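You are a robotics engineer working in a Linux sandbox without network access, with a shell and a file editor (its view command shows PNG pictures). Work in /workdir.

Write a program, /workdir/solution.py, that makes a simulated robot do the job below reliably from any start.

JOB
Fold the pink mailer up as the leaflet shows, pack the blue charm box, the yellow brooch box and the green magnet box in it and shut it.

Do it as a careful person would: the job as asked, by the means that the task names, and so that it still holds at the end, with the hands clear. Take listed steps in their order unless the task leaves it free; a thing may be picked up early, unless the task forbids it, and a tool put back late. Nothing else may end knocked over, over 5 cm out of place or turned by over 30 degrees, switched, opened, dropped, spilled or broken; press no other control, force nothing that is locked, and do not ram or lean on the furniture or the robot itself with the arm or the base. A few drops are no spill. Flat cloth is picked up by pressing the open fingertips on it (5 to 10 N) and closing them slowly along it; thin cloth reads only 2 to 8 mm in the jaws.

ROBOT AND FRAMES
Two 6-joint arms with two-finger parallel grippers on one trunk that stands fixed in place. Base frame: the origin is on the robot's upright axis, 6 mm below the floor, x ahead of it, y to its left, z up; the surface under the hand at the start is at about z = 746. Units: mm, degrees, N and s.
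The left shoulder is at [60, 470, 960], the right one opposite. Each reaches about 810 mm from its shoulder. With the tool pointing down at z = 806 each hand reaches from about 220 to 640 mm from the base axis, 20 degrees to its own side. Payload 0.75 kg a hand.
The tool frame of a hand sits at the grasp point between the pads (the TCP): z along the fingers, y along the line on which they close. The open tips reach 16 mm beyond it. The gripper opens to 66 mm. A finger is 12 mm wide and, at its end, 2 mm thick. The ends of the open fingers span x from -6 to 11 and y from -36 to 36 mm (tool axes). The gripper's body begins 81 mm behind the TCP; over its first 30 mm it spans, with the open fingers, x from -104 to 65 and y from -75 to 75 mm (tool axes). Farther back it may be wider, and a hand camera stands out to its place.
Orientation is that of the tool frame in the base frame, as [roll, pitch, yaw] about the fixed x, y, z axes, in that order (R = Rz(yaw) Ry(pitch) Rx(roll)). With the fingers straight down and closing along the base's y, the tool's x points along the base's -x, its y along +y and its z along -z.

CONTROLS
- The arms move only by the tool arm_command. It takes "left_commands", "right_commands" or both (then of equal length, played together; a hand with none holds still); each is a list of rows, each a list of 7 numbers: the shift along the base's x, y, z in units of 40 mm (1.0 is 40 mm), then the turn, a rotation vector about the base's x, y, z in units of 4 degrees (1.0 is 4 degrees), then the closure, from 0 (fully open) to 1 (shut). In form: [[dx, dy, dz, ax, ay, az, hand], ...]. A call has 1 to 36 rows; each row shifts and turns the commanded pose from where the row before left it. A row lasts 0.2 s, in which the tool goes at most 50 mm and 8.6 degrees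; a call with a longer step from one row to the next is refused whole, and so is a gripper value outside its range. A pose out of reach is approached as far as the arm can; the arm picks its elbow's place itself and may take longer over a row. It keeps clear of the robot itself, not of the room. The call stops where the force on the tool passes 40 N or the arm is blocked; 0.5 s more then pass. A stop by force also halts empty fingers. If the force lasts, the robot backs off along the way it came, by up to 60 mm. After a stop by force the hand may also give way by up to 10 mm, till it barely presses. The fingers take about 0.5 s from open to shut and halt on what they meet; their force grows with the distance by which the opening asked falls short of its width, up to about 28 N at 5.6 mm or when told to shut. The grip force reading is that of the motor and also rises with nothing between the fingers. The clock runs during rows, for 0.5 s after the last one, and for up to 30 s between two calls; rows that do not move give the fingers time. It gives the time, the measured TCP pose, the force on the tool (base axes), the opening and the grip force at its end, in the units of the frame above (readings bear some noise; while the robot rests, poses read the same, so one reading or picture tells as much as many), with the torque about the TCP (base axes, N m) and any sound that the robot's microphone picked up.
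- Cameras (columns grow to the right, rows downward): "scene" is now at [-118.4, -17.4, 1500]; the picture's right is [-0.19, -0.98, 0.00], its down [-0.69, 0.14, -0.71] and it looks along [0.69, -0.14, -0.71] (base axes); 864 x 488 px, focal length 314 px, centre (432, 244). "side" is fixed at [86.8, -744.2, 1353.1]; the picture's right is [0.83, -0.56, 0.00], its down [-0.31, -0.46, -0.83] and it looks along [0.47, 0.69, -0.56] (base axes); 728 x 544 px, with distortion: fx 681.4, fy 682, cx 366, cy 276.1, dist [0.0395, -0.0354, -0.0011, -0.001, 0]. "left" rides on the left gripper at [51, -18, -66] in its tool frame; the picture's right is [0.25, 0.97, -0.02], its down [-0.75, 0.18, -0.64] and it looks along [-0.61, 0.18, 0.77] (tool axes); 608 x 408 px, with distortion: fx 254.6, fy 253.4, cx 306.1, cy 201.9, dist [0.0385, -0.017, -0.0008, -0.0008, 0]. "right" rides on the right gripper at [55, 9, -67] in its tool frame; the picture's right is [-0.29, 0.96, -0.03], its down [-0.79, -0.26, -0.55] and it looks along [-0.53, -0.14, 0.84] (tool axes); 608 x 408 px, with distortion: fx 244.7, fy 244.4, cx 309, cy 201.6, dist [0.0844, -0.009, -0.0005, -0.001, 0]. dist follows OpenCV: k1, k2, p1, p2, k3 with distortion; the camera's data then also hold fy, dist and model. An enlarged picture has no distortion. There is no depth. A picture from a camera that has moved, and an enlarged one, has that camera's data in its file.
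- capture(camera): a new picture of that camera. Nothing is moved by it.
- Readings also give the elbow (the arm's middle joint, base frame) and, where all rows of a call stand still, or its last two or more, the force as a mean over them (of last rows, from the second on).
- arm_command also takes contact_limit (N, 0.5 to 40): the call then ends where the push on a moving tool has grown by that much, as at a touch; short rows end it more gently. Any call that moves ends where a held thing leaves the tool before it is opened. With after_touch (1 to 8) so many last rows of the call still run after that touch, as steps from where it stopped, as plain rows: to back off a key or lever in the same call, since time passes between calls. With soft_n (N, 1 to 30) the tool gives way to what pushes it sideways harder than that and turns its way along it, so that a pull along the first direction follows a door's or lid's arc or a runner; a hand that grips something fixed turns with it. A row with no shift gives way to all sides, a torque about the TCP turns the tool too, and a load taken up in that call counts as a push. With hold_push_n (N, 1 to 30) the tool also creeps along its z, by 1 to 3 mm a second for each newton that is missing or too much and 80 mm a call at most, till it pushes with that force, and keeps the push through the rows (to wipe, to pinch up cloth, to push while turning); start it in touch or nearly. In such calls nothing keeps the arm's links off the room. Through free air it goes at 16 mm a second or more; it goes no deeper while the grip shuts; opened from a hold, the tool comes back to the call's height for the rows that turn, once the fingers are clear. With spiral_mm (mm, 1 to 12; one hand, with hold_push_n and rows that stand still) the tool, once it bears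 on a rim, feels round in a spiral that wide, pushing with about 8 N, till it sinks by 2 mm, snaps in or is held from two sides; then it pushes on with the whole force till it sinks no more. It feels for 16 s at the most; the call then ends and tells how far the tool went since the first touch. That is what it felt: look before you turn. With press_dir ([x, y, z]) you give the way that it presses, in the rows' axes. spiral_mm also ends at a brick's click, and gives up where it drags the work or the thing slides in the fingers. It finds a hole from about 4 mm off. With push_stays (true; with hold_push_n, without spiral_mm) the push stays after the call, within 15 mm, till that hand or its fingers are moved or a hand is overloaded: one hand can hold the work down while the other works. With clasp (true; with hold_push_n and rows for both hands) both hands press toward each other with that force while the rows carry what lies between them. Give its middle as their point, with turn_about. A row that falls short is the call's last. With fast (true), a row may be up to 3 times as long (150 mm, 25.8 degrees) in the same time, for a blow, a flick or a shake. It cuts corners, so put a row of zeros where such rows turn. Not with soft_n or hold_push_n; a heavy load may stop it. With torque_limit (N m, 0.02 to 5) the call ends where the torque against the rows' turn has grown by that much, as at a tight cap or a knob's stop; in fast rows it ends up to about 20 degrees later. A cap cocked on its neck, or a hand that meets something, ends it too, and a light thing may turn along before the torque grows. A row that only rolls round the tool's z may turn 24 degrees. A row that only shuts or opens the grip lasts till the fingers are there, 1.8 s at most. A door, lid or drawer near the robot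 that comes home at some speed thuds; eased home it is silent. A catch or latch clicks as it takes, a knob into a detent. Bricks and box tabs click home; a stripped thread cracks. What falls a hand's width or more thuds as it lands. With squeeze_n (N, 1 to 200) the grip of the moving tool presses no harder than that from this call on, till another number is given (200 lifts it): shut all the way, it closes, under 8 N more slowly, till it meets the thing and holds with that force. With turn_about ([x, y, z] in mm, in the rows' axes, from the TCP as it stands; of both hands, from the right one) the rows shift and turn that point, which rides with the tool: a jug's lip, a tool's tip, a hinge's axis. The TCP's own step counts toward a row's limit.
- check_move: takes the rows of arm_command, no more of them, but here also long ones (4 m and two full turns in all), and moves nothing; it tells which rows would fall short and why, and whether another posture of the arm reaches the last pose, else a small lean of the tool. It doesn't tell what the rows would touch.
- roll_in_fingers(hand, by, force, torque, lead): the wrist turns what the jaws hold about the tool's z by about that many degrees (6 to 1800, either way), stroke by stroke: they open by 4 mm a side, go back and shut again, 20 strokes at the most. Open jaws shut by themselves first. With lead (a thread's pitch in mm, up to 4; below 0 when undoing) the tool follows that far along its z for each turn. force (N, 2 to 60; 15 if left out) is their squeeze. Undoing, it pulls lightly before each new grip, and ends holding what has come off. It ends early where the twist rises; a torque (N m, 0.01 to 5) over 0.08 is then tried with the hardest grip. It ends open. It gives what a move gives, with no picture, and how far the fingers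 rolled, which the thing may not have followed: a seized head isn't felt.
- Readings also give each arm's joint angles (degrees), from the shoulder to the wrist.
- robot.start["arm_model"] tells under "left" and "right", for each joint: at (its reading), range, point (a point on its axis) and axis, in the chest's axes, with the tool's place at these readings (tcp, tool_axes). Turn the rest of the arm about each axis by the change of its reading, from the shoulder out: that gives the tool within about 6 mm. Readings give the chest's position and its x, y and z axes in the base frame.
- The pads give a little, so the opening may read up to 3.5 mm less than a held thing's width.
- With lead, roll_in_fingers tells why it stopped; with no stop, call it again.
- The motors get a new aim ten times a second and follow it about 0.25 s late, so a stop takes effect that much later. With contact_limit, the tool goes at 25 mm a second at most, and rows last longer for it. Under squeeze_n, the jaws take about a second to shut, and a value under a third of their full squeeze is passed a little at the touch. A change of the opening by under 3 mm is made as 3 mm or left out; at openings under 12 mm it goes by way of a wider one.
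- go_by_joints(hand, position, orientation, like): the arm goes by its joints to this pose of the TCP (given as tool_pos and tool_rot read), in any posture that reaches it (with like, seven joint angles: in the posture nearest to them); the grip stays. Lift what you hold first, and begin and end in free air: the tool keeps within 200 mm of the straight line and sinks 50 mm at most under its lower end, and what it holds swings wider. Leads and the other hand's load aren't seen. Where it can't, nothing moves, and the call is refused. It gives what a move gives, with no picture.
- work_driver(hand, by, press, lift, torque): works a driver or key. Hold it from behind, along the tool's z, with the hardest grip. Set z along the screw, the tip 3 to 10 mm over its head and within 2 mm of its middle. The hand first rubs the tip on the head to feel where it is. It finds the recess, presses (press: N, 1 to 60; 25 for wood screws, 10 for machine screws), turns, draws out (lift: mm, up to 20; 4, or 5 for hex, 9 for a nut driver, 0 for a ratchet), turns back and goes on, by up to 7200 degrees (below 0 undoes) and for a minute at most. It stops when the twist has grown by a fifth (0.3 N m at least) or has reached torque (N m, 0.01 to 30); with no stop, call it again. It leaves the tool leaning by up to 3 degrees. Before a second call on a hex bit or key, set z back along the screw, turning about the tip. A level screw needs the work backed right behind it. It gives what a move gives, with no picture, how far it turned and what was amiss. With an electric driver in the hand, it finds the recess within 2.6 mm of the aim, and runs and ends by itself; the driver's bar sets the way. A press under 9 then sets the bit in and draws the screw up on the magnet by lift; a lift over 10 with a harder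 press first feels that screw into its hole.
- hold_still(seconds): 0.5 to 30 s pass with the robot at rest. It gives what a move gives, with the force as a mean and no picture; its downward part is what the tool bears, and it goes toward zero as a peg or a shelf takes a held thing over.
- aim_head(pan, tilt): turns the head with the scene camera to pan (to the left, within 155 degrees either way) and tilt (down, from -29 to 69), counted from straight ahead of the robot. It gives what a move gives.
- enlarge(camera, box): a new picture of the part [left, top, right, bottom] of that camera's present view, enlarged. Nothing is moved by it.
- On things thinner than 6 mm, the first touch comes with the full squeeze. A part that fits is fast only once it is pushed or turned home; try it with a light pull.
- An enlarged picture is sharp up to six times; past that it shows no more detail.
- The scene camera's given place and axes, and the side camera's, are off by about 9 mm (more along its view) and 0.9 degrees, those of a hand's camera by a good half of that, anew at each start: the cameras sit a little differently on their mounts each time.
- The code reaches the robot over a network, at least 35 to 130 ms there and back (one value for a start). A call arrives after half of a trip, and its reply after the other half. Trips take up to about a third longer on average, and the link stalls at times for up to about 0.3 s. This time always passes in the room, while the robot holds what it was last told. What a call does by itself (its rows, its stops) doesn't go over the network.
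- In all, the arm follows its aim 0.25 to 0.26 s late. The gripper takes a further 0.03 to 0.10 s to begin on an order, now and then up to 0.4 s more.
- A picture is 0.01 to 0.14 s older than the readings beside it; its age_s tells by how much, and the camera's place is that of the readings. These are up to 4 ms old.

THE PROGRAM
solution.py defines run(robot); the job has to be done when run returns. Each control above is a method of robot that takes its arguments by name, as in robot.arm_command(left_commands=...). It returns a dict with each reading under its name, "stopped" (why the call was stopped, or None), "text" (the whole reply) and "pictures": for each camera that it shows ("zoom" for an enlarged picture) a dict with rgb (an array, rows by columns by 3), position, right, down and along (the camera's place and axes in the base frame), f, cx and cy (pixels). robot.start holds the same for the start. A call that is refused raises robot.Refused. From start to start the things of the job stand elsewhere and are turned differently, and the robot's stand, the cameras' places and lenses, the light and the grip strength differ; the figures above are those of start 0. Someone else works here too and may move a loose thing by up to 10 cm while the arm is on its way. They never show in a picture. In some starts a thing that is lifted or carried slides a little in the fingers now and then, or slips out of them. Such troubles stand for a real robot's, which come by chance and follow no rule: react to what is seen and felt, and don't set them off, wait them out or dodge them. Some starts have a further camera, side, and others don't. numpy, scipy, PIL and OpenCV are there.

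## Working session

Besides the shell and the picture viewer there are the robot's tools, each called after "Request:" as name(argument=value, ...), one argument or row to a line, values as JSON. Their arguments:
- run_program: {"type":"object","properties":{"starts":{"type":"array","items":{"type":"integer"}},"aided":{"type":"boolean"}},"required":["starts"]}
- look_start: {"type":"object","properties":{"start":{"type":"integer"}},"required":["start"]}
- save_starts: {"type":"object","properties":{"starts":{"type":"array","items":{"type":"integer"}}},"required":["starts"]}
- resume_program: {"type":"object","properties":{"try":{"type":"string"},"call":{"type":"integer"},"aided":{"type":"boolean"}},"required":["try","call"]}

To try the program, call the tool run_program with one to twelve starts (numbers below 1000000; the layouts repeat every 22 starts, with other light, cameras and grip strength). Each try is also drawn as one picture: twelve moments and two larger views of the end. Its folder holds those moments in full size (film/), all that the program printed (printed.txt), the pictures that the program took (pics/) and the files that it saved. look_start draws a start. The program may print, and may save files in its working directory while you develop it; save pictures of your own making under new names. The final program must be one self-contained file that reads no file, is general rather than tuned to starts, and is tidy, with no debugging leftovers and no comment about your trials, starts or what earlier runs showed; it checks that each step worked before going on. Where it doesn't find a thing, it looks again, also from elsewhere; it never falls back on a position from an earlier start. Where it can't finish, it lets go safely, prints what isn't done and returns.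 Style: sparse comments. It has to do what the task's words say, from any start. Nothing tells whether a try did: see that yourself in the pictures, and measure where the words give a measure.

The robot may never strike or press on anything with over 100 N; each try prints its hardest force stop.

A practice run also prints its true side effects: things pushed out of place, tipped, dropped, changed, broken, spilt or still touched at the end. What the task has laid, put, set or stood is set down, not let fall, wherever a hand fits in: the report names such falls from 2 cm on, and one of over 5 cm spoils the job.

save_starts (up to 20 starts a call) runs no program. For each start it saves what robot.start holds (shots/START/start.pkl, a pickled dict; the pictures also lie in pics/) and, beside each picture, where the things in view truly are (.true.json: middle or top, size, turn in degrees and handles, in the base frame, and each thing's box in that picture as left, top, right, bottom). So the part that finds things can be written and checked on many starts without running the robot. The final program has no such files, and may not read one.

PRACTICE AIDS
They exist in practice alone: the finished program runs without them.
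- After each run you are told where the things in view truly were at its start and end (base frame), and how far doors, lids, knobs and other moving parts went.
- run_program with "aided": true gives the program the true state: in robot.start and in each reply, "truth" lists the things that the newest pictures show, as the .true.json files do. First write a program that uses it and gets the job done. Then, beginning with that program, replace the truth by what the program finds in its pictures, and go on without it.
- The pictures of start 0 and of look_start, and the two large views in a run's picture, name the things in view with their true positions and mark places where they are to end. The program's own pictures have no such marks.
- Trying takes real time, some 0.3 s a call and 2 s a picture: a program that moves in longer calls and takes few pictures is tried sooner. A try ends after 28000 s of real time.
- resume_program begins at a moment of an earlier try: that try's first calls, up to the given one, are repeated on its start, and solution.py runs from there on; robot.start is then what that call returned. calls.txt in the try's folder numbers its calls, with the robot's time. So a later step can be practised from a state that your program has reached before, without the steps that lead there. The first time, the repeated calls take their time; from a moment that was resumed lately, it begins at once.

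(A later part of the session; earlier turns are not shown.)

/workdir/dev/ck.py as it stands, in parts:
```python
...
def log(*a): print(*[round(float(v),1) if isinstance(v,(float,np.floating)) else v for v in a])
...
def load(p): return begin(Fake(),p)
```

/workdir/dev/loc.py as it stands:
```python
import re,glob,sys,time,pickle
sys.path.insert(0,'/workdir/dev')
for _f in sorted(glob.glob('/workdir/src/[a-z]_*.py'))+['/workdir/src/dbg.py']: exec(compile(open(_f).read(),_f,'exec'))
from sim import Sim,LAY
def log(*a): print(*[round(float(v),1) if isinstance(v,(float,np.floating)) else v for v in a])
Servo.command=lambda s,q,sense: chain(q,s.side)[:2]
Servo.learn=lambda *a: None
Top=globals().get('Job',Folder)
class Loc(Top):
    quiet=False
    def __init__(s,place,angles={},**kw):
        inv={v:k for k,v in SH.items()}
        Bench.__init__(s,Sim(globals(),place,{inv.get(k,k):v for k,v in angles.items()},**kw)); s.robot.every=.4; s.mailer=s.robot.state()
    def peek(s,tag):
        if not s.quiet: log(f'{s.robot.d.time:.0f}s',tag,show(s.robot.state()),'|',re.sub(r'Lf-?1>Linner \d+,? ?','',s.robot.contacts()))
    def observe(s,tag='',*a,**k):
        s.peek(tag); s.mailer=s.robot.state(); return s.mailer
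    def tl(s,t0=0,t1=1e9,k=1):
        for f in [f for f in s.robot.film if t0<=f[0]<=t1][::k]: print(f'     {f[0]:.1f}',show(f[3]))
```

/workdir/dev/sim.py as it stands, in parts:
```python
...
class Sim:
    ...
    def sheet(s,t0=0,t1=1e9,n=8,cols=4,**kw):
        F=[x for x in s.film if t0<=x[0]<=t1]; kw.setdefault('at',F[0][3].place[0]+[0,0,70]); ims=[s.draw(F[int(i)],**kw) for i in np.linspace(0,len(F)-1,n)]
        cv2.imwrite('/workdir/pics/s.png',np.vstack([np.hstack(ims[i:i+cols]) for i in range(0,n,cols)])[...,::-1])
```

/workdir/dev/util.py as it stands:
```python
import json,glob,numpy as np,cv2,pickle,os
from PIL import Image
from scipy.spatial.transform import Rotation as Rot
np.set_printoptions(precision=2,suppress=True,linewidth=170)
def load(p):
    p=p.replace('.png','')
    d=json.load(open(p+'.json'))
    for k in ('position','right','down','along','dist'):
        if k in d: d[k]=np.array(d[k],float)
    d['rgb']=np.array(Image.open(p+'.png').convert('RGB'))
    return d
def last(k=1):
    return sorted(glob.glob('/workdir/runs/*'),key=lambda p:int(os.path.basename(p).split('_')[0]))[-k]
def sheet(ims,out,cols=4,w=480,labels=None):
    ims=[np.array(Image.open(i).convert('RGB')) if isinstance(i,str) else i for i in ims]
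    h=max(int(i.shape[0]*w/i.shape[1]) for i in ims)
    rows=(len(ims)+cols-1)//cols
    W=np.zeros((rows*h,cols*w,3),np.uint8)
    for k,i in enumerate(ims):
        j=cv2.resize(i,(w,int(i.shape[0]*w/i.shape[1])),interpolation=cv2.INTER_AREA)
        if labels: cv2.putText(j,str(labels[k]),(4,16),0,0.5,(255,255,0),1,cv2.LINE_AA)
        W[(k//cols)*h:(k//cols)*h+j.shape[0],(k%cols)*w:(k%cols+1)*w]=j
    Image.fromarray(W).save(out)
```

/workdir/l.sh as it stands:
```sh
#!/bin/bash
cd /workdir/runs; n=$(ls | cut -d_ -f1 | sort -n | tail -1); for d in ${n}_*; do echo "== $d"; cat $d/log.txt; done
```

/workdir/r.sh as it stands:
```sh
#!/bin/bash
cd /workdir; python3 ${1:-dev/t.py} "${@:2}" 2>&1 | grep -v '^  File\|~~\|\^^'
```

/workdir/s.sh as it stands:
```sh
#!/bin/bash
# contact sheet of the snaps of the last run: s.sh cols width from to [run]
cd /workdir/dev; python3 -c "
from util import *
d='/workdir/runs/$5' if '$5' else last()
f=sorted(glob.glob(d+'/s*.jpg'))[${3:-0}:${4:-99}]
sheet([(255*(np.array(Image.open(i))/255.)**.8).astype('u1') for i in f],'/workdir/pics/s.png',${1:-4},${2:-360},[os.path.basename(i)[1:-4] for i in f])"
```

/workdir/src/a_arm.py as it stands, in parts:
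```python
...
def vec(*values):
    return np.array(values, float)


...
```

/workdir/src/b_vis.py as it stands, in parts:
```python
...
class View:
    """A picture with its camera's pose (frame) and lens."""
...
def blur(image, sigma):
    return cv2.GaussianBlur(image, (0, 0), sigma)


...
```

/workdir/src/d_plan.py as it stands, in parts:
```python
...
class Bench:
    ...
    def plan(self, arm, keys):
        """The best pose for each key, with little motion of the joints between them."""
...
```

Request:
resume_program(
  try="051_start0",
  call=410,
  aided=true,
)

```text
start 0: the program ran to its end; ended at 936 s after 39 calls; force stops 0; side effects: none; picture: runs/053_start0/film.png
truly, at the start (base frame, mm): pink mailer middle [407.0, -212.0, 747.0], turned -87.0 degrees; blue charm box middle [514.0, 93.0, 759.0], turned -51.0 degrees; pink mailer inside top [411.0, -212.0, 749.0], turned -87.0 degrees; yellow brooch box middle [340.0, 71.0, 759.0], turned -22.0 degrees; green magnet box middle [420.0, 90.0, 759.0], turned 131.0 degrees; white order tray middle [423.0, 79.0, 752.0], turned -85.0 degrees; pink mailer left inner wall middle [397.0, -18.0, 747.0], turned to 0.0 degrees (shut 90.0, open 0.0); pink mailer left wall top middle [398.0, -52.0, 747.0], turned to 0.0 degrees (shut 90.0, open 0.0); pink mailer left outer wall middle [400.0, -87.0, 747.0], turned to -0.0 degrees (shut 90.0, open 0.0); pink mailer left front ear middle [314.0, -102.0, 747.0], turned to -0.0 degrees (shut 90.0, open 0.0); pink mailer front wall middle [320.0, -217.0, 747.0], turned to 0.0 degrees (shut 90.0, open 0.0); pink mailer left back ear middle [487.0, -92.0, 747.0], turned to 0.0 degrees (shut 90.0, open 0.0); apple doll arm middle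 [542.0, 261.0, 767.0], turned -87.0 degrees; pink mailer right front ear middle [327.0, -332.0, 747.0], turned to -0.0 degrees (shut 90.0, open 0.0); pink mailer right outer wall middle [414.0, -337.0, 747.0], turned to -0.0 degrees (shut 90.0, open 0.0); pink mailer back wall middle [495.0, -207.0, 747.0], turned to -0.0 degrees (shut 90.0, open 0.0)
truly, at the end (base frame, mm): pink mailer middle [421.0, -195.0, 747.0], turned 84.0 degrees; blue charm box middle [514.0, 94.0, 759.0], turned -51.0 degrees; yellow brooch box middle [340.0, 73.0, 759.0], turned -23.0 degrees; green magnet box middle [420.0, 91.0, 759.0], turned 130.0 degrees; pink mailer lid middle [421.0, -195.0, 808.0], turned to 91.5 degrees (shut 90.0, open 0.0); pink mailer right wall top middle [430.0, -105.0, 811.0], turned to 80.0 degrees (shut 90.0, open 0.0); pink mailer front wall middle [478.0, -201.0, 779.0], turned to 89.4 degrees (shut 90.0, open 0.0); pink mailer tuck flap middle [475.0, -200.0, 778.0], turned to 88.1 degrees (shut 90.0, open 0.0); pink mailer left wall top middle [412.0, -285.0, 811.0], turned to 80.3 degrees (shut 90.0, open 0.0); pink mailer right lid wing middle [428.0, -113.0, 785.0], turned to 89.1 degrees (shut 90.0, open 0.0); pink mailer right inner wall middle [430.0, -109.0, 780.0], turned to 99.2 degrees (shut 90.0, open 0.0); pink mailer left lid wing middle [412.0, -277.0, 785.0], turned to 89.1 degrees (shut 90.0, open 0.0); pink mailer right outer wall middle [431.0, -102.0, 779.0], turned to 89.6 degrees (shut 90.0, open 0.0); pink mailer back wall middle [366.0, -189.0, 779.0], turned to 90.9 degrees (shut 90.0, open 0.0); pink mailer left inner wall middle [413.0, -281.0, 780.0], turned to 99.0 degrees (shut 90.0, open 0.0); pink mailer left outer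 wall middle [412.0, -288.0, 779.0], turned to 89.6 degrees (shut 90.0, open 0.0)
truly, parts that move: pink mailer left inner wall turns from 90 (shut) to 0 (open) degrees: 0 at the start, 0 to 99 on the way, 99 at the end; pink mailer left wall top turns from 90 (shut) to 0 (open) degrees: 0 at the start, 0 to 80.3 on the way, 80.3 at the end; pink mailer left outer wall turns from 90 (shut) to 0 (open) degrees: -0 at the start, -0 to 89.6 on the way, 89.6 at the end; pink mailer left front ear turns from 90 (shut) to 0 (open) degrees: -0 at the start, -0 to -0 on the way, -0 at the end; pink mailer front wall turns from 90 (shut) to 0 (open) degrees: 0 at the start, 0 to 90.2 on the way, 89.4 at the end; pink mailer left back ear turns from 90 (shut) to 0 (open) degrees: 0 at the start, 0 to 0 on the way, 0 at the end; pink mailer right front ear turns from 90 (shut) to 0 (open) degrees: -0 at the start, -0 to 89.5 on the way, 89.5 at the end; pink mailer right outer wall turns from 90 (shut) to 0 (open) degrees: -0 at the start, -0 to 89.6 on the way, 89.6 at the end
```

```bash
cd /workdir && ./l.sh && ./s.sh 5 280
```

```text
== 053_start0
   plan r 40@166 46@167 56@168 72@169 54@168 17@156 6@58 9@142
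853s tip (431,-195) y175 lid=-15 tuck=70 Lw=87 Rw=89 t 0 w 0.0 [-2  0  3]
856s tip (431,-195) y175 lid=16 tuck=70 Lw=87 Rw=89 t 0 w 0.0 [-1  1  4]
858s tip (431,-195) y175 lid=27 tuck=70 Lw=87 Rw=89 t 0 w 20.8 [-2 -2 -6]
860s tip (431,-195) y175 lid=27 tuck=70 Lw=87 Rw=89 t 0 w 53.8 [-2 -1 -6]
862s tip (431,-195) y175 lid=27 tuck=70 Lw=87 Rw=89 t 0 w 65.9 [-3  0 -5]
865s tip (431,-195) y175 lid=30 tuck=81 Lw=87 Rw=89 t 0 w 62.2 [-7 -8  2]
868s tip (431,-195) y175 lid=32 tuck=110 Lw=87 Rw=89 t 0 w 47.9 [-6 -7  2]
878s tuck (425,-193) y174 lid=60 tuck=111 Lw=88 Rw=89 t 0 w 44.3 [-11  -8   0]
881s tuck (426,-193) y174 lid=67 tuck=105 Lw=88 Rw=89 t 0 w 43.7 [9 8 1]
884s tuck (427,-193) y174 lid=78 tuck=100 Lw=89 Rw=89 t 0 w 43.3 [-7 -7  2]
886s tuck (426,-193) y174 lid=87 tuck=92 Lw=89 Rw=89 t 0 w 43.5 [-8 -7  3]
887s pushed (424,-195) y174 lid=91 tuck=88 Lw=89 Rw=89 t 0 w 43.3 [5 3 8]
889s pushed (424,-195) y174 lid=92 tuck=88 Lw=89 Rw=89 t 0 w 42.6 [ 2  0 17]
891s pushed (424,-195) y174 lid=92 tuck=88 Lw=89 Rw=89 t 0 w 42.6 [ 6  2 24]
906s shut (419,-198) y174 lid=92 tuck=88 Lw=89 Rw=89 t 0 w 43.7 [-1 -1 -5]
      call 446
936s later (419,-198) y174 lid=92 tuck=88 Lw=89 Rw=89 t 0 w 43.7 [-1 -1 -5]
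      call 449
```

View /workdir/pics/s.png

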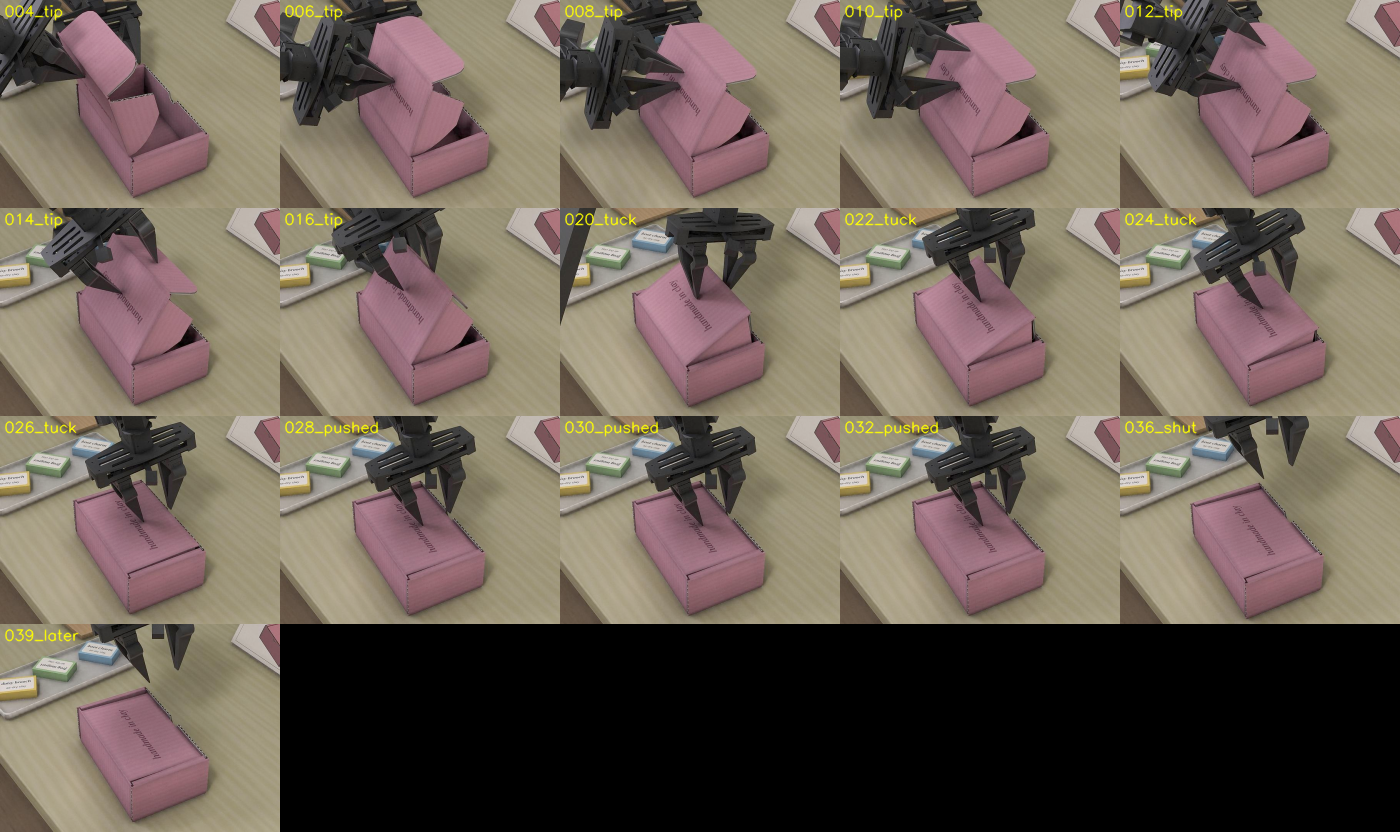

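```bash
cd /workdir && cat src/b_vis.py exp/cal.py
```

```text
# ---------------------------------------------------------------- cameras

BOARD = 3.0
HALF_OUTLINE = [
    [(-119.5, 12), (-119.5, 90.5)], [(-117.4, 92), (-115.5, 118), (-101.6, 142.6), (-64, 142.6)],
    [(-58, 144), (-58, 157.8)], [(-53.9, 163), (-50.9, 224.3), (-41, 224.3)], [(-18, 224.3), (18, 224.3)],
    [(41, 224.3), (50.9, 224.3), (53.9, 163)], [(58, 157.8), (58, 144)],
    [(64, 142.6), (101.6, 142.6), (115.5, 118), (117.2, 95)],
    [(128, 101.8), (140.6, 116.4), (155.2, 127.8), (168.8, 136.2), (203.8, 136.2), (222.2, 84)],
    [(232, 77.5), (268, 77.5)], [(286, 60), (286, 0)]]
HALF_SLOTS = [[(41, 89.1), (18, 89.1)], [(18, 84.7), (41, 84.7)],
              [(-18, 89.1), (-41, 89.1)], [(-41, 84.7), (-18, 84.7)]]


class View:
    """A picture with its camera's pose (frame) and lens."""

    def __init__(self, picture):
        self.rgb = np.asarray(picture["rgb"]).astype(np.float32)
        axes = np.column_stack([picture["right"], picture["down"], picture["along"]])
        self.told = (vec(*picture["position"]), Rotation.from_matrix(axes).as_matrix())
        self.frame = (self.told[0] - TABLE, self.told[1])
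        self.focal = vec(picture["f"], picture.get("fy", picture["f"]))
        self.centre = vec(picture["cx"], picture["cy"]) - 0.5
        self.dist = vec(*picture.get("dist", np.zeros(5)))
        self.size = vec(*self.rgb.shape[1::-1])

    def project(self, points, frame=None):
        p, R = frame or self.frame
        local = (points - p) @ R
        xy = local[..., :2] / np.maximum(local[..., 2:], 1.0)
        if self.dist.any():
            k1, k2, p1, p2, _ = self.dist
            r2 = np.minimum((xy * xy).sum(-1, keepdims=True), 3)
            xy = xy * (1 + k1 * r2 + k2 * r2 * r2 + 2 * np.clip(xy @ [p2, p1], -0.1, 0.1)[..., None]) + r2 * [p2, p1]
        return xy * self.focal + self.centre

    def inside(self, pixels, border=4):
        return ((pixels > border) & (pixels < self.size - 1 - border)).all(-1)

    def plan(self, corner, shape, step, height):
        """The picture laid onto a level plane: rows run along x and columns along y."""
        i, j = np.indices(shape)
        pixels = self.project(np.dstack([corner[0] + i * step, corner[1] + j * step, 0 * i + height]))
        return sample(self.rgb, pixels) * self.inside(pixels, 0)[..., None]


def sample(image, pixels):
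    pixels = np.clip(pixels, -1e4, 1e4).astype(np.float32)
    return cv2.remap(image, pixels[..., 0], pixels[..., 1], cv2.INTER_LINEAR, borderMode=cv2.BORDER_REPLICATE)


def blur(image, sigma):
    return cv2.GaussianBlur(image, (0, 0), sigma)


def pinkness(rgb):
    return np.log(rgb + 12) @ np.float32([1, -2, 1])


def robot_mask(rgb, size, grow):
    """Where the black robot shows."""
    level = blur(rgb, 1).max(axis=2)
    dark = np.uint8(level < 0.42 * np.percentile(level, 75))
    dark = cv2.morphologyEx(dark, cv2.MORPH_OPEN, np.ones((size, size)))
    return cv2.dilate(dark, np.ones((grow, grow)))


def nudged(frame, x):
    return frame[0] + x[:3], turn(x[3:6]) @ frame[1]


def find_steps(image, pixels, normals, span, dark_bias=False):
    """The strongest fall of the image along each normal: its place and its size."""
    s = np.arange(-span, span + 0.1, 0.5)
    profile = sample(image, pixels[:, None] + normals[:, None] * s[:, None])
    fall = np.zeros_like(profile)
    fall[:, 2:-2] = profile[:, :-4] - profile[:, 4:]
    merit = fall * (1 - 0.4 * np.abs(s) / span)
    if dark_bias:
        merit /= (np.roll(profile, -4, axis=1) + 10) ** 1.5
    best = merit.argmax(axis=1)
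    size = fall[np.arange(len(best)), best]
    weight = np.clip(fall - 0.4 * size[:, None], 0, None) * (np.abs(s - s[best, None]) < 2.6)
    return pixels + normals * (weight @ s / (weight.sum(axis=1) + 1e-9))[:, None], size


def edge_samples(lines):
    points, normals = [], []
    for line in lines:
        for a, b in zip(np.array(line), np.array(line[1:])):
            d, length = unit(b - a), np.linalg.norm(b - a)
            for t in np.linspace(2.5, length - 2.5, int(length / 3.5)):
                for s in (1, -1):
                    points.append([*(a + d * t) * [1, s], BOARD])
                    normals.append([-d[1], d[0] * s, 0])
    return np.array(points), np.array(normals)


def match_outline(view, frame, spans):
    """Refines the camera's pose in the frame of the flat blank. Also gives that pose's weight matrix."""
    chroma = blur(view.rgb, 0.5) @ np.float32([1, -2, 1])
    hidden = robot_mask(view.rgb, 9, 11)
    for span in spans:
        points, outward = edge_samples(HALF_OUTLINE + (HALF_SLOTS if span < 6 else []))
        pixels = view.project(points, frame)
        along = unit(view.project(points + np.cross(outward, Z), frame) - pixels)
        normals = along[:, ::-1] * [-1, 1]
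        normals *= np.sign(((view.project(points + outward, frame) - pixels) * normals).sum(1))[:, None]
        found, size = find_steps(chroma, pixels, normals, span)
        use = view.inside(pixels) & (size > 7) & (sample(hidden, found[None])[0] == 0)
        if use.sum() < 60:
            raise Trouble("too little of the blank is in view")

        def misses(x):
            off = view.project(points[use], nudged(frame, x)) - found[use]
            return np.r_[(off * normals[use]).sum(1), x[:3] * (0.3 if span > 8 else 0.01)]

        fit = least_squares(misses, np.zeros(6), loss="cauchy", f_scale=max(0.5, span / 8), max_nfev=25)
        frame = nudged(frame, fit.x)
    if np.mean(np.abs(fit.fun) < 0.7) < 0.75:
        raise Trouble("the blank's outline does not match")
    return frame, np.linalg.cholesky(fit.jac.T @ fit.jac + 1e-6 * np.eye(6)).T


def spot_blank(view):
    """Rough frame of the flat blank, by matching its shape to the pink on the table."""
    step, corner, reach = 6, vec(-200, -1000), 54
    rgb = view.plan(corner, (220, 300), step, BOARD)
    known = 1 - robot_mask(rgb + 1, 3, 3).astype(np.float32)
    known *= rgb.max(axis=2) > 0
    pink = pinkness(rgb) * known
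    half = np.concatenate(HALF_OUTLINE)
    outline = np.r_[half, half[::-1] * [1, -1]]
    best = (-1, None, None)
    for yaw in range(-180, 180, 4):
        body = np.zeros((2 * reach + 1,) * 2, np.float32)
        cv2.fillPoly(body, [np.int32(np.round(outline @ rz(yaw)[:2, :2].T / step + reach))[:, ::-1].copy()], 1)
        inner, outer = body - cv2.erode(body, np.ones((9, 9))), cv2.dilate(body, np.ones((9, 9))) - body
        seen = [cv2.filter2D(known, -1, k, borderType=cv2.BORDER_CONSTANT) for k in (inner, outer)]
        means = [cv2.filter2D(pink, -1, k, borderType=cv2.BORDER_CONSTANT) / (n + 1) for k, n in zip((inner, outer), seen)]
        score = (means[0] - means[1]) * seen[0] / inner.sum()
        if score.max() > best[0]:
            best = (score.max(), np.unravel_index(score.argmax(), score.shape), yaw)
    if best[0] < 0.06:
        raise Trouble("the flat mailer is not in view")
    return vec(*corner + step * np.array(best[1]), 0), rz(best[2])


def finger_corners(gap, side, length=42):
    """Corners of the end of one finger, from the point between the fingers' ends."""
    return np.array([[x, side * (gap / 2 + y), -back] for back in (0, length) for x, y in (
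        (-5.2 - 0.367 * back, 0.5 + 0.103 * back), (5.2 + 0.2 * back, 0.5 + 0.103 * back),
        (5.2 + 0.2 * back, 2 + 0.438 * back), (-5.2 - 0.367 * back, 2 + 0.438 * back))])


def match_fingers(view, grey, told, gap):
    """The hand camera's pose on the gripper, from the outline of the open fingers."""
    x = np.zeros(6)
    for span in (36, 24, 12, 6, 4, 3):
        points, found, normals = [], [], []
        for side in (1, -1):
            corners = finger_corners(gap, side)
            pixels = view.project(corners, nudged(told, x))
            hull = cv2.convexHull(np.float32(pixels), returnPoints=False)[:, 0]
            for a, b in zip(hull, np.roll(hull, 1)):
                length = np.linalg.norm(pixels[a] - pixels[b])
                if min(a, b) > 3 or length < 6:
                    continue
                t = np.linspace(2.5 / length, 1 - 2.5 / length, max(8, int(length / 5)))[:, None]
                edge = corners[a] + (corners[b] - corners[a]) * t
                normal = unit(pixels[b] - pixels[a])[::-1] * [1, -1]
                normal = np.tile(normal * np.sign(normal @ (pixels.mean(0) - pixels[a])), (len(t), 1))
                at, size = find_steps(grey, view.project(edge, nudged(told, x)), normal, span, True)
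                for store, values in ((points, edge), (found, at), (normals, normal)):
                    store.extend(values[size > 8])

        def misses(x):
            off = view.project(np.array(points), nudged(told, x)) - found
            return np.r_[(off * normals).sum(1), x * vec(1, 1, 1, 12, 12, 12) * span / 24]

        fit = least_squares(misses, x, loss="soft_l1", f_scale=span / 6)
        x = fit.x
    if np.median(np.abs(fit.fun)) > 0.6:
        raise Trouble("the fingers are not where the hand camera should see them")
    return nudged(told, x)


class Head:
    """The scene camera, with its mounting error taken out."""

    def __init__(self, robot):
        self.robot = robot
        self.error = (np.zeros(3), np.eye(3))
        self.wide = View(robot.start["pictures"]["scene"])

    def corrected(self, picture):
        view = View(picture)
        view.frame = compose(view.frame, self.error)
        return view

    def face(self, point):
        d = point - self.wide.frame[0]
        self.robot.aim_head(pan=float(bearing(d[1], d[0])), tilt=float(min(68, bearing(-d[2], np.hypot(*d[:2])))))
        return self.look()

    def look(self):
        self.wide = self.corrected(self.robot.capture(camera="scene")["pictures"]["scene"])
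        return self.wide

    def zoom(self, points):
        """An enlarged view that holds these points."""
        pixels = self.wide.project(np.asarray(points))
        size = self.wide.size * np.clip((np.ptp(pixels, axis=0) / self.wide.size).max(), 1 / 6, 1)
        corner = np.clip((pixels.min(0) + pixels.max(0) - size) / 2, 0, self.wide.size - size)
        box = [float(v) for v in (*corner, *corner + size)]
        return self.corrected(self.robot.enlarge(camera="scene", box=box)["pictures"]["zoom"])

    def find_blank(self, calibrate=False):
        """The frame of the flat blank: x towards its lid, y to its left."""
        blank = spot_blank(self.look())
        view = self.zoom(apply(blank, [(-150, 160, 0), (-150, -160, 0), (320, 100, 0), (320, -100, 0),
                                       (-80, 255, 0), (80, 255, 0), (-80, -255, 0), (80, -255, 0)]))
        camera, _ = match_outline(view, compose(invert(blank), view.frame), (30, 20, 12, 8, 5, 4))
        p, R = compose(view.frame, invert(camera))
        blank = (p * [1, 1, 0], rz(bearing(R[1, 0], R[0, 0])))
        if calibrate:
            change = compose(invert(view.frame), compose(blank, camera))
            self.error = compose(self.error, change)
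            self.wide.frame = compose(self.wide.frame, change)
        return blank


def survey_poses(arm, blank):
    """Poses in reach, in varied postures, from which the hand camera sees the blank."""
    rng = np.random.default_rng(0)
    options = []
    for _ in range(4000):
        R = turn(vec(*rng.uniform(-45, 45, 2), 0)) @ rz(rng.uniform(-180, 180)) @ DOWN
        sight = R @ unit(vec(-0.25, 0, 1))
        distance = rng.uniform(130, 380)
        p = apply(blank, vec(30, -20 * arm.side, 0)) - sight * distance
        q = arm.inverse(p, R)
        if (sight[2] < -0.5 and R[2, 2] < -0.6 and p[2] > 110 and 270 < p[0] < 520 and joint_margin(q) > 6
                and q[4] > 25 and abs(q[5]) < 130):
            options.append((distance, q))
    options = [q for _, q in sorted(options, key=lambda o: o[0])[:max(40, len(options) // 3)]]
    chosen = options[:1]
    while 0 < len(chosen) < 9:
        chosen.append(max(options, key=lambda q: np.linalg.norm((q - chosen) * [1, 1, 1, 1, 1, 0.4], axis=1).min()))
    route = [arm.goal]
    while chosen:
        route.append(chosen.pop(int(np.abs(chosen - route[-1]).max(axis=1).argmin())))
    return route[1:]


def survey(arm, blank):
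    shots = []
    for q in survey_poses(arm, blank):
        arm.swing(*arm.forward(q), OPEN, q)
        view = View(arm.robot.capture(camera=arm.name)["pictures"][arm.name])
        shots.append((view, arm.joints, compose(invert(compose(arm.reading, (TIP, np.eye(3)))), view.told)))
    return shots


def calibrate_arm(arm, blank, shots):
    """Finds the joints' zero errors and the arm's place from hand-camera views of the blank."""
    if len(shots) < 5:
        raise Trouble(f"the {arm.name} hand cannot look at the blank")
    told = (np.mean([s[2][0] for s in shots], axis=0),
            Rotation.from_matrix([s[2][1] for s in shots]).mean().as_matrix())
    grey = blur(np.mean([s[0].rgb.mean(axis=2) for s in shots], axis=0), 0.5)
    arm.mount = mount = match_fingers(shots[0][0], grey, told, arm.width)
    spread = vec(20, 20, 20, 1, 1, 3, 2, 2, 2, 8, 5, 5, 0.15, 0.15, 0.15, 0.3, 0.3, 0.3)

    def camera(q):
        return compose(invert(blank), compose(arm.forward(q), arm.mount))

    def misses(x):
        arm.base, arm.zeros = (x[:3] - turn(x[3:6]) @ TABLE, turn(x[3:6])), x[6:12]
        arm.mount = compose((x[12:15], turn(x[15:])), mount)
        out = [x / spread * 0.5]
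        for q, (p, R), weight in seen:
            at = camera(q)
            out.append(weight @ np.r_[at[0] - p, rotvec(at[1] @ R.T)])
        return np.concatenate(out)

    x, matched = np.zeros(18), {}
    for _ in range(3):
        for i, (view, q, _) in enumerate(shots):
            try:
                if i not in matched:
                    frame, weight = match_outline(view, camera(q), (45, 30, 18, 10, 5, 4))
                    cov = np.linalg.inv(weight.T @ weight) / 4 + np.diag([0.3] * 3 + [0.01] * 3)
                    matched[i] = (q, frame, np.linalg.cholesky(np.linalg.inv(cov)).T)
            except Trouble:
                continue
        seen = list(matched.values())
        x = least_squares(misses, x, loss="soft_l1").x
        errors = np.linalg.norm(misses(x)[18:].reshape(-1, 6), axis=1)
        matched = {i: matched[i] for i, error in zip(matched, errors) if error < 4}
        if len(matched) == len(shots):
            break
    log("cal", arm.name, len(matched), errors, x)
    if len(matched) < 5:
        raise Trouble(f"the {arm.name} hand's views of the blank do not agree")


def run(robot):
    T={t['name']:t for t in robot.start['truth']}
    m=np.array(T['pink mailer']['centre']); yaw=T['pink mailer']['yaw']+90
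    S={'left':-1,'right':1}; cmd={n:pose(robot.start,n) for n in S}; log=[]
    def go(n,p,R,g=0):
        q0=ik(*cmd[n],S[n],None); q1=ik(p,R,S[n],None); k=int(max(np.abs(q1-q0).sum()/7,np.linalg.norm(p-cmd[n][0])/30,4))+1
        rows=[]; p0=cmd[n][0]
        for i in range(1,k+1):
            a,B=fk(q0+(q1-q0)*i/k,S[n]); a=p0+(p-p0)*i/k
            rows.append([*((a-cmd[n][0])/40),*(rv(B@cmd[n][1].T)/4),g]); cmd[n]=(a,B)
        rows+=[[0]*6+[g]]*3
        for i in range(0,len(rows),36): r=robot.arm_command(**{n+'_commands':rows[i:i+36]})
        if r['stopped'] or 'short' in r['text']: print(r['text'])
        r.pop('truth',None); log.append(dict(n=n,cmd=cmd[n],r=r)); return r
    D=ry(180)
    go('left',np.array([330,300,1050.]),D); go('right',np.array([250,-720,1050.]),D)
    r=robot.aim_head(pan=-18,tilt=52); print(r['text'][-200:])
    c=robot.capture(camera='scene')['pictures']['scene']; print({k:v for k,v in c.items() if k!='rgb'})
    def zoom(p,w):
        q=p-c['position']; u=c['cx']+c['f']*(q@c['right'])/(q@c['along']); v=c['cy']+c['f']*(q@c['down'])/(q@c['along'])
        return robot.enlarge(camera='scene',box=[u-w,v-w*.56,u+w,v+w*.56])['pictures']['zoom']
    Z=[zoom(m+rz(yaw)@[60,0,0],130)]+[zoom(m+rz(yaw)@o,72) for o in ([0,110,0],[0,-110,0],[180,0,0])]
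    rng=np.random.default_rng(1)
    n='right'; k=0
    while k<45:
        R=rot(np.r_[rng.uniform(-1,1,2),0],35)@rz(rng.uniform(-180,180))@D
        look=R@[-.53,-.14,.84]; look=R@[-.3,0,.95]
        if look[2]>-.6: continue
        p=m+rz(yaw)@[rng.uniform(-30,150),rng.uniform(-100,100),0]-look*rng.uniform(100,230)
        q=ik(p,R,1,None)
        if np.linalg.norm(fk(q,1)[0]-p)>.1 or q[1]>60 or abs(q[5])>160 or not 25<q[4]<115 or p[2]<m[2]+85 or (p[0]<330 and p[2]<900) or p[0]>560 or q[2]>145: continue
        go(n,p,R); log[-1]['pic']=robot.capture(camera=n)['pictures'][n]
        if k%3==0: log[-1]['zoom']=zoom(p,72)
        k+=1
    pickle.dump(dict(log=log,Z=Z,T=T,start=robot.start),open('log.pkl','wb'))
```

```bash
cd /workdir && cat dev/util.py dev/ck.py dev/scan.py; ls shots/0 shots/0/pics; python3 - <<'E'
import json,glob
for s in range(22):
    T={}
    for f in glob.glob(f'shots/{s}/pics/*.true.json'):
        d=json.load(open(f)); d=d if isinstance(d,list) else d.get('things',d)
        for t in d: T[t['name']]=t
    if s==0: print([ (k,v) for k,v in T.items() if 'charm' in k or 'inside' in k])
    print(s, T['pink mailer'].get('size'), ' '.join(f"{k.split()[-1][:5]}({v['centre'][0]:.0f},{v['centre'][1]:.0f})" for k,v in T.items() if 'centre' in v and (k=='pink mailer' or 'mailer' not in k)))
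E
```

```text
import json,glob,numpy as np,cv2,pickle,os
from PIL import Image
from scipy.spatial.transform import Rotation as Rot
np.set_printoptions(precision=2,suppress=True,linewidth=170)
def load(p):
    p=p.replace('.png','')
    d=json.load(open(p+'.json'))
    for k in ('position','right','down','along','dist'):
        if k in d: d[k]=np.array(d[k],float)
    d['rgb']=np.array(Image.open(p+'.png').convert('RGB'))
    return d
def last(k=1):
    return sorted(glob.glob('/workdir/runs/*'),key=lambda p:int(os.path.basename(p).split('_')[0]))[-k]
def sheet(ims,out,cols=4,w=480,labels=None):
    ims=[np.array(Image.open(i).convert('RGB')) if isinstance(i,str) else i for i in ims]
    h=max(int(i.shape[0]*w/i.shape[1]) for i in ims)
    rows=(len(ims)+cols-1)//cols
    W=np.zeros((rows*h,cols*w,3),np.uint8)
    for k,i in enumerate(ims):
        j=cv2.resize(i,(w,int(i.shape[0]*w/i.shape[1])),interpolation=cv2.INTER_AREA)
        if labels: cv2.putText(j,str(labels[k]),(4,16),0,0.5,(255,255,0),1,cv2.LINE_AA)
        W[(k//cols)*h:(k//cols)*h+j.shape[0],(k%cols)*w:(k%cols+1)*w]=j
    Image.fromarray(W).save(out)
import re,glob,sys,time,pickle
for _f in sorted(glob.glob('/workdir/src/[a-z]_*.py'))+['/workdir/src/dbg.py','/workdir/exp/h.py']: exec(compile(open(_f).read(),_f,'exec'))
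def log(*a): print(*[round(float(v),1) if isinstance(v,(float,np.floating)) else v for v in a])
class Fake:
    start={}; Refused=Exception
def load(p): return begin(Fake(),p)
exec(open('/workdir/dev/loc.py').read())
class Done(Exception): pass
def log_plan(b,arm,keys,picks,costs):
    global LAST, NP; NP+=1
    k=keys[int(np.argmax(costs))]; w=way_of(k,picks[0]); q=arm.inverse(w.p,w.R); sh=b.crowding(arm,q,k.gap,b.surroundings(arm,k.mailer)); jj=np.minimum(q-JOINT_LOW,JOINT_HIGH-q).argmin()
    why=f'q{jj+1}' if joint_margin(q)<=0 or awkwardness(q)>sh.max()**2 else (['f']*48+['r']*7+['o','m','m','c','w','w']+['a']*3)[sh.argmax()]
    LAST=(f'{min(999,max(costs)):3.0f}{why}@{int(np.argmax(costs))}#{picks[0]}'+(f'/{NP}' if NP>1 else '')).ljust(14) if np.isfinite(max(costs)) else '  -'.ljust(14)
def _stop(*a): raise Done()
Bench.travel=_stop
J=Loc(LAY[0]); INV={v:k for k,v in SH.items()}
def cost(place,angles,fn):
    global NP; NP=0
    J.mailer=Mailer((vec(*place[:2],0),rz(place[2])),{INV[k]:v for k,v in angles.items()})
    try: fn(J)
    except (Done,OutOfReach) as e: return LAST
BOX=dict(F=91,B=91,lid=-35,Lfe=90,Lbe=90,Rfe=90,Rbe=90,Ro=90,Rt=80,Ri=100,Lo=90,Lt=80,Li=100,Rw=5)
shots/0:
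pics
start.pkl

shots/0/pics:
000_left.json
000_left.png
000_left.true.json
000_right.json
000_right.png
000_right.true.json
000_scene.json
000_scene.png
000_scene.true.json
000_side.json
000_side.png
000_side.true.json
[('blue charm box', {'name': 'blue charm box', 'centre': [514.0, 93.0, 759.0], 'size': [68.0, 44.0, 17.0], 'yaw': -51.0, 'tilt': 0, 'foot_top_z': [750.0, 767.0], 'box': [235, 152, 294, 198]}), ('pink mailer inside', {'name': 'pink mailer inside', 'top': [411.0, -212.0, 749.0], 'size': [142.0, 86.0], 'yaw': -87.0})]
0 [186.0, 113.0, 3.0] maile(407,-212) box(514,93) box(340,71) box(420,90) tray(423,79) arm(542,261)
1 [186.0, 113.0, 3.0] maile(328,-200) box(357,235) box(285,113) box(322,180) tray(328,162) arm(488,273) flowe(563,226)
2 [186.0, 113.0, 3.0] maile(372,-267) box(302,51) box(371,60) box(230,27) tray(299,47) arm(432,223) flowe(512,176)
3 [186.0, 113.0, 3.0] maile(404,-231) box(519,41) box(358,82) box(436,68) tray(440,59) arm(503,281)
4 [186.0, 113.0, 3.0] maile(352,-175) box(356,130) box(432,106) box(269,134) tray(344,126)
5 [186.0, 113.0, 3.0] maile(306,-220) box(308,103) box(350,237) box(330,182) tray(330,182)
6 [186.0, 113.0, 3.0] maile(410,-276) box(426,77) box(506,64) box(361,48) tray(426,68)
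7 [186.0, 113.0, 3.0] maile(392,-240) box(404,68) box(400,159) box(397,242) tray(400,159)
8 [186.0, 113.0, 3.0] maile(382,-274) box(364,36) box(371,110) box(364,187) tray(371,116)
9 [186.0, 113.0, 3.0] maile(449,-196) box(423,126) box(387,268) box(423,197) tray(409,194) arm(559,314)
10 [186.0, 113.0, 3.0] maile(334,-254) box(521,-2) box(446,15) box(348,4) tray(438,14)
11 [186.0, 113.0, 3.0] maile(408,-236) box(378,71) box(367,228) box(357,153) tray(373,149) arm(503,243)
12 [186.0, 113.0, 3.0] maile(328,-362) box(329,-16) box(483,-66) box(413,-34) tray(405,-45)
13 [186.0, 113.0, 3.0] maile(353,-433) box(414,86) box(371,16) box(333,-46) tray(360,26)
14 [186.0, 113.0, 3.0] maile(378,-296) box(304,39) box(471,-40) box(392,29) tray(390,4)
15 [186.0, 113.0, 3.0] maile(469,-234) box(454,153) box(463,219) box(421,80)
16 [186.0, 113.0, 3.0] maile(368,-335) box(423,-22) box(522,-44) box(360,38) tray(437,-4)
17 [186.0, 113.0, 3.0] maile(333,-138) box(324,245) box(317,311) box(346,181) tray(324,245) arm(456,354)
18 [186.0, 113.0, 3.0] maile(384,-319) box(340,68) box(398,66) box(471,61) tray(409,61)
19 [186.0, 113.0, 3.0] maile(397,-326) box(296,-60) box(458,-19) box(372,-26) tray(367,-21)
20 [186.0, 113.0, 3.0] maile(378,-159) box(413,171) box(276,110) box(336,129) tray(340,142) arm(416,331) flowe(507,301)
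21 [186.0, 113.0, 3.0] maile(430,-229) box(357,211) box(387,67) box(377,139) tray(377,139)
```

Request:
save_starts(
  starts=[22,23,24,25,26,27,28,29,30,31,32,33,34,35,36,37,38,39,40,41],
)

```text
shots/22: start.pkl, pics/000_scene.true.json, pics/000_right.true.json, pics/000_left.true.json, pics/000_side.true.json
shots/23: start.pkl, pics/000_scene.true.json, pics/000_right.true.json, pics/000_left.true.json, pics/000_side.true.json
shots/24: start.pkl, pics/000_scene.true.json, pics/000_right.true.json, pics/000_left.true.json, pics/000_side.true.json
shots/25: start.pkl, pics/000_scene.true.json, pics/000_right.true.json, pics/000_left.true.json, pics/000_side.true.json
shots/26: start.pkl, pics/000_scene.true.json, pics/000_right.true.json, pics/000_left.true.json, pics/000_side.true.json
shots/27: start.pkl, pics/000_scene.true.json, pics/000_right.true.json, pics/000_left.true.json, pics/000_side.true.json
shots/28: start.pkl, pics/000_scene.true.json, pics/000_right.true.json, pics/000_left.true.json, pics/000_side.true.json
shots/29: start.pkl, pics/000_scene.true.json, pics/000_right.true.json, pics/000_left.true.json, pics/000_side.true.json
shots/30: start.pkl, pics/000_scene.true.json, pics/000_right.true.json, pics/000_left.true.json, pics/000_side.true.json
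shots/31: start.pkl, pics/000_scene.true.json, pics/000_right.true.json, pics/000_left.true.json, pics/000_side.true.json
shots/32: start.pkl, pics/000_scene.true.json, pics/000_right.true.json, pics/000_left.true.json, pics/000_side.true.json
shots/33: start.pkl, pics/000_scene.true.json, pics/000_right.true.json, pics/000_left.true.json, pics/000_side.true.json
shots/34: start.pkl, pics/000_scene.true.json, pics/000_right.true.json, pics/000_left.true.json, pics/000_side.true.json
shots/35: start.pkl, pics/000_scene.true.json, pics/000_right.true.json, pics/000_left.true.json, pics/000_side.true.json
shots/36: start.pkl, pics/000_scene.true.json, pics/000_right.true.json, pics/000_left.true.json, pics/000_side.true.json
shots/37: start.pkl, pics/000_scene.true.json, pics/000_right.true.json, pics/000_left.true.json, pics/000_side.true.json
shots/38: start.pkl, pics/000_scene.true.json, pics/000_right.true.json, pics/000_left.true.json, pics/000_side.true.json
shots/39: start.pkl, pics/000_scene.true.json, pics/000_right.true.json, pics/000_left.true.json, pics/000_side.true.json
shots/40: start.pkl, pics/000_scene.true.json, pics/000_right.true.json, pics/000_left.true.json, pics/000_side.true.json
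shots/41: start.pkl, pics/000_scene.true.json, pics/000_right.true.json, pics/000_left.true.json, pics/000_side.true.json
```

```bash
cd /workdir && cat > dev/t.py <<'E'
exec(open('/workdir/dev/ck.py').read())
import json; sys.path.insert(0,'dev'); import util
ims=[]
for s in range(22,42):
    T={}
    for f in glob.glob(f'shots/{s}/pics/*.true.json'):
        d=json.load(open(f)); d=d if isinstance(d,list) else d.get('things',d)
        for t in d: T[t['name']]=t
    if s<27: print(s, T['pink mailer'].get('size'), ' '.join(f"{k.split()[0][:5]}({v['centre'][0]:.0f},{v['centre'][1]:.0f},{v['yaw']:.0f})" for k,v in T.items() if 'centre' in v and (k=='pink mailer' or 'mailer' not in k)))
    assert T['pink mailer']['size']==[186,113,3]
    assert all(v['tilt']==0 and v['size'][2]<22 for k,v in T.items() if k.endswith('box'))
    v=View(pickle.load(open(f'shots/{s}/start.pkl','rb'))['pictures']['scene'])
    ims.append(np.uint8(v.plan(vec(100,-800),(230,420),3.3,0)[::-1,::-1]))
util.sheet(ims,'pics/s.png',4,400,list(range(22,42)))
E
./r.sh
```

```text
22 [186.0, 113.0, 3.0] pink(407,-212,-87) blue(514,93,-51) yello(340,71,-22) green(420,90,131) white(423,79,-85) apple(542,261,-87)
23 [186.0, 113.0, 3.0] pink(328,-200,-97) blue(357,235,132) yello(285,113,52) green(322,180,125) white(328,162,147)
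24 [186.0, 113.0, 3.0] pink(372,-267,-108) blue(302,51,89) yello(371,60,106) green(230,27,-87) white(299,47,-89) apple(432,223,-87) red(512,176,-87)
25 [186.0, 113.0, 3.0] pink(404,-231,-104) blue(519,41,-116) yello(358,82,-101) green(436,68,82) white(440,59,79)
26 [186.0, 113.0, 3.0] pink(352,-175,-107) blue(356,130,-27) yello(432,106,86) green(269,134,88) white(344,126,-96)
```

View /workdir/pics/s.png

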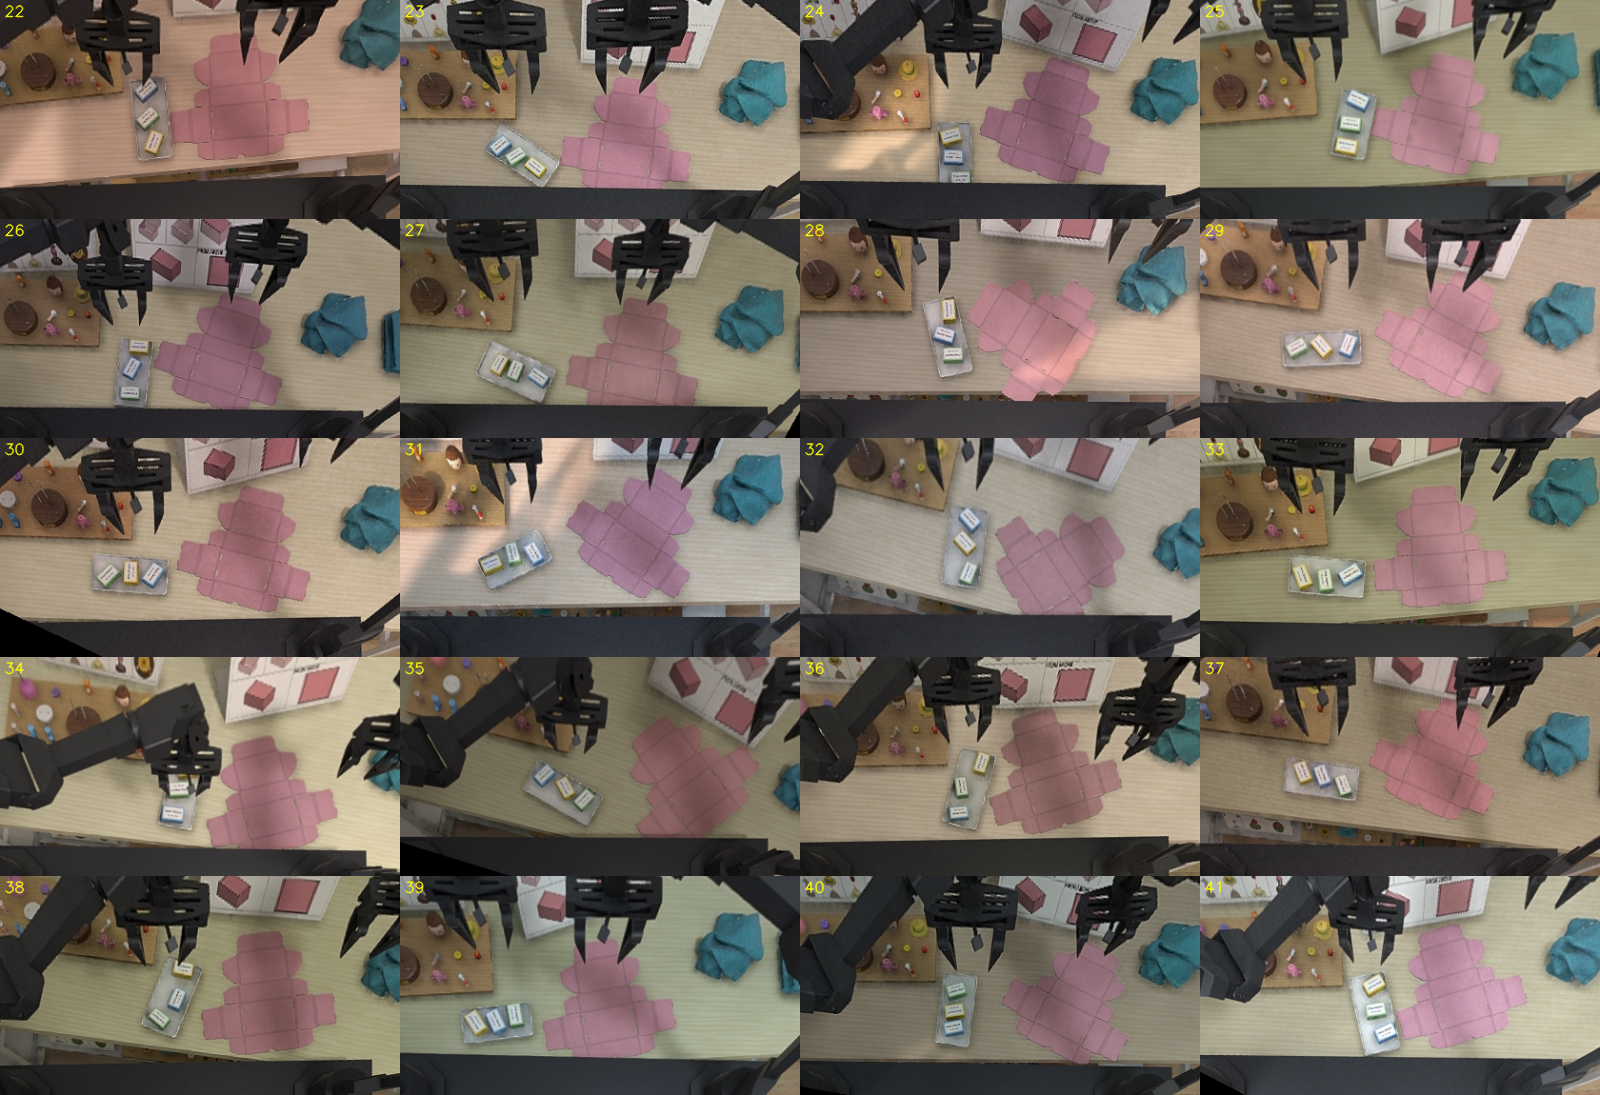

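```bash
cd /workdir && cat > dev/t.py <<'E'
exec(open('/workdir/dev/ck.py').read())
import json; sys.path.insert(0,'dev'); import util
ims=[]; S=[22,23,26,28,31,32,33,35,37,4,9,17]
for s in S:
    v=View(pickle.load(open(f'shots/{s}/start.pkl','rb'))['pictures']['scene'])
    rgb=v.plan(vec(100,-800),(230,420),3,0)
    L=np.log(rgb+20)
    e=np.abs(blur(L,0.8)-blur(L,2)).mean(2)
    thr=max(0.014,4*np.median(e))
    m=np.uint8(e>thr)
    n,lab,st,_=cv2.connectedComponentsWithStats(m); m=(st[:,4]>12)[lab]&(m>0)
    print(s,round(float(np.median(e)),4),end='; ')
    o=rgb.copy(); o[m]=o[m]*.3+[180,0,0]
    ims.append(np.uint8(o.clip(0,255)[::-1,::-1]))
util.sheet(ims,'pics/s.png',4,380,S)
E
./r.sh
```

```text
22 0.0103; 23 0.013; 26 0.0126; 28 0.0107; 31 0.0117; 32 0.009; 33 0.0108; 35 0.0098; 37 0.0128; 4 0.0123; 9 0.0113; 17 0.012; 
```

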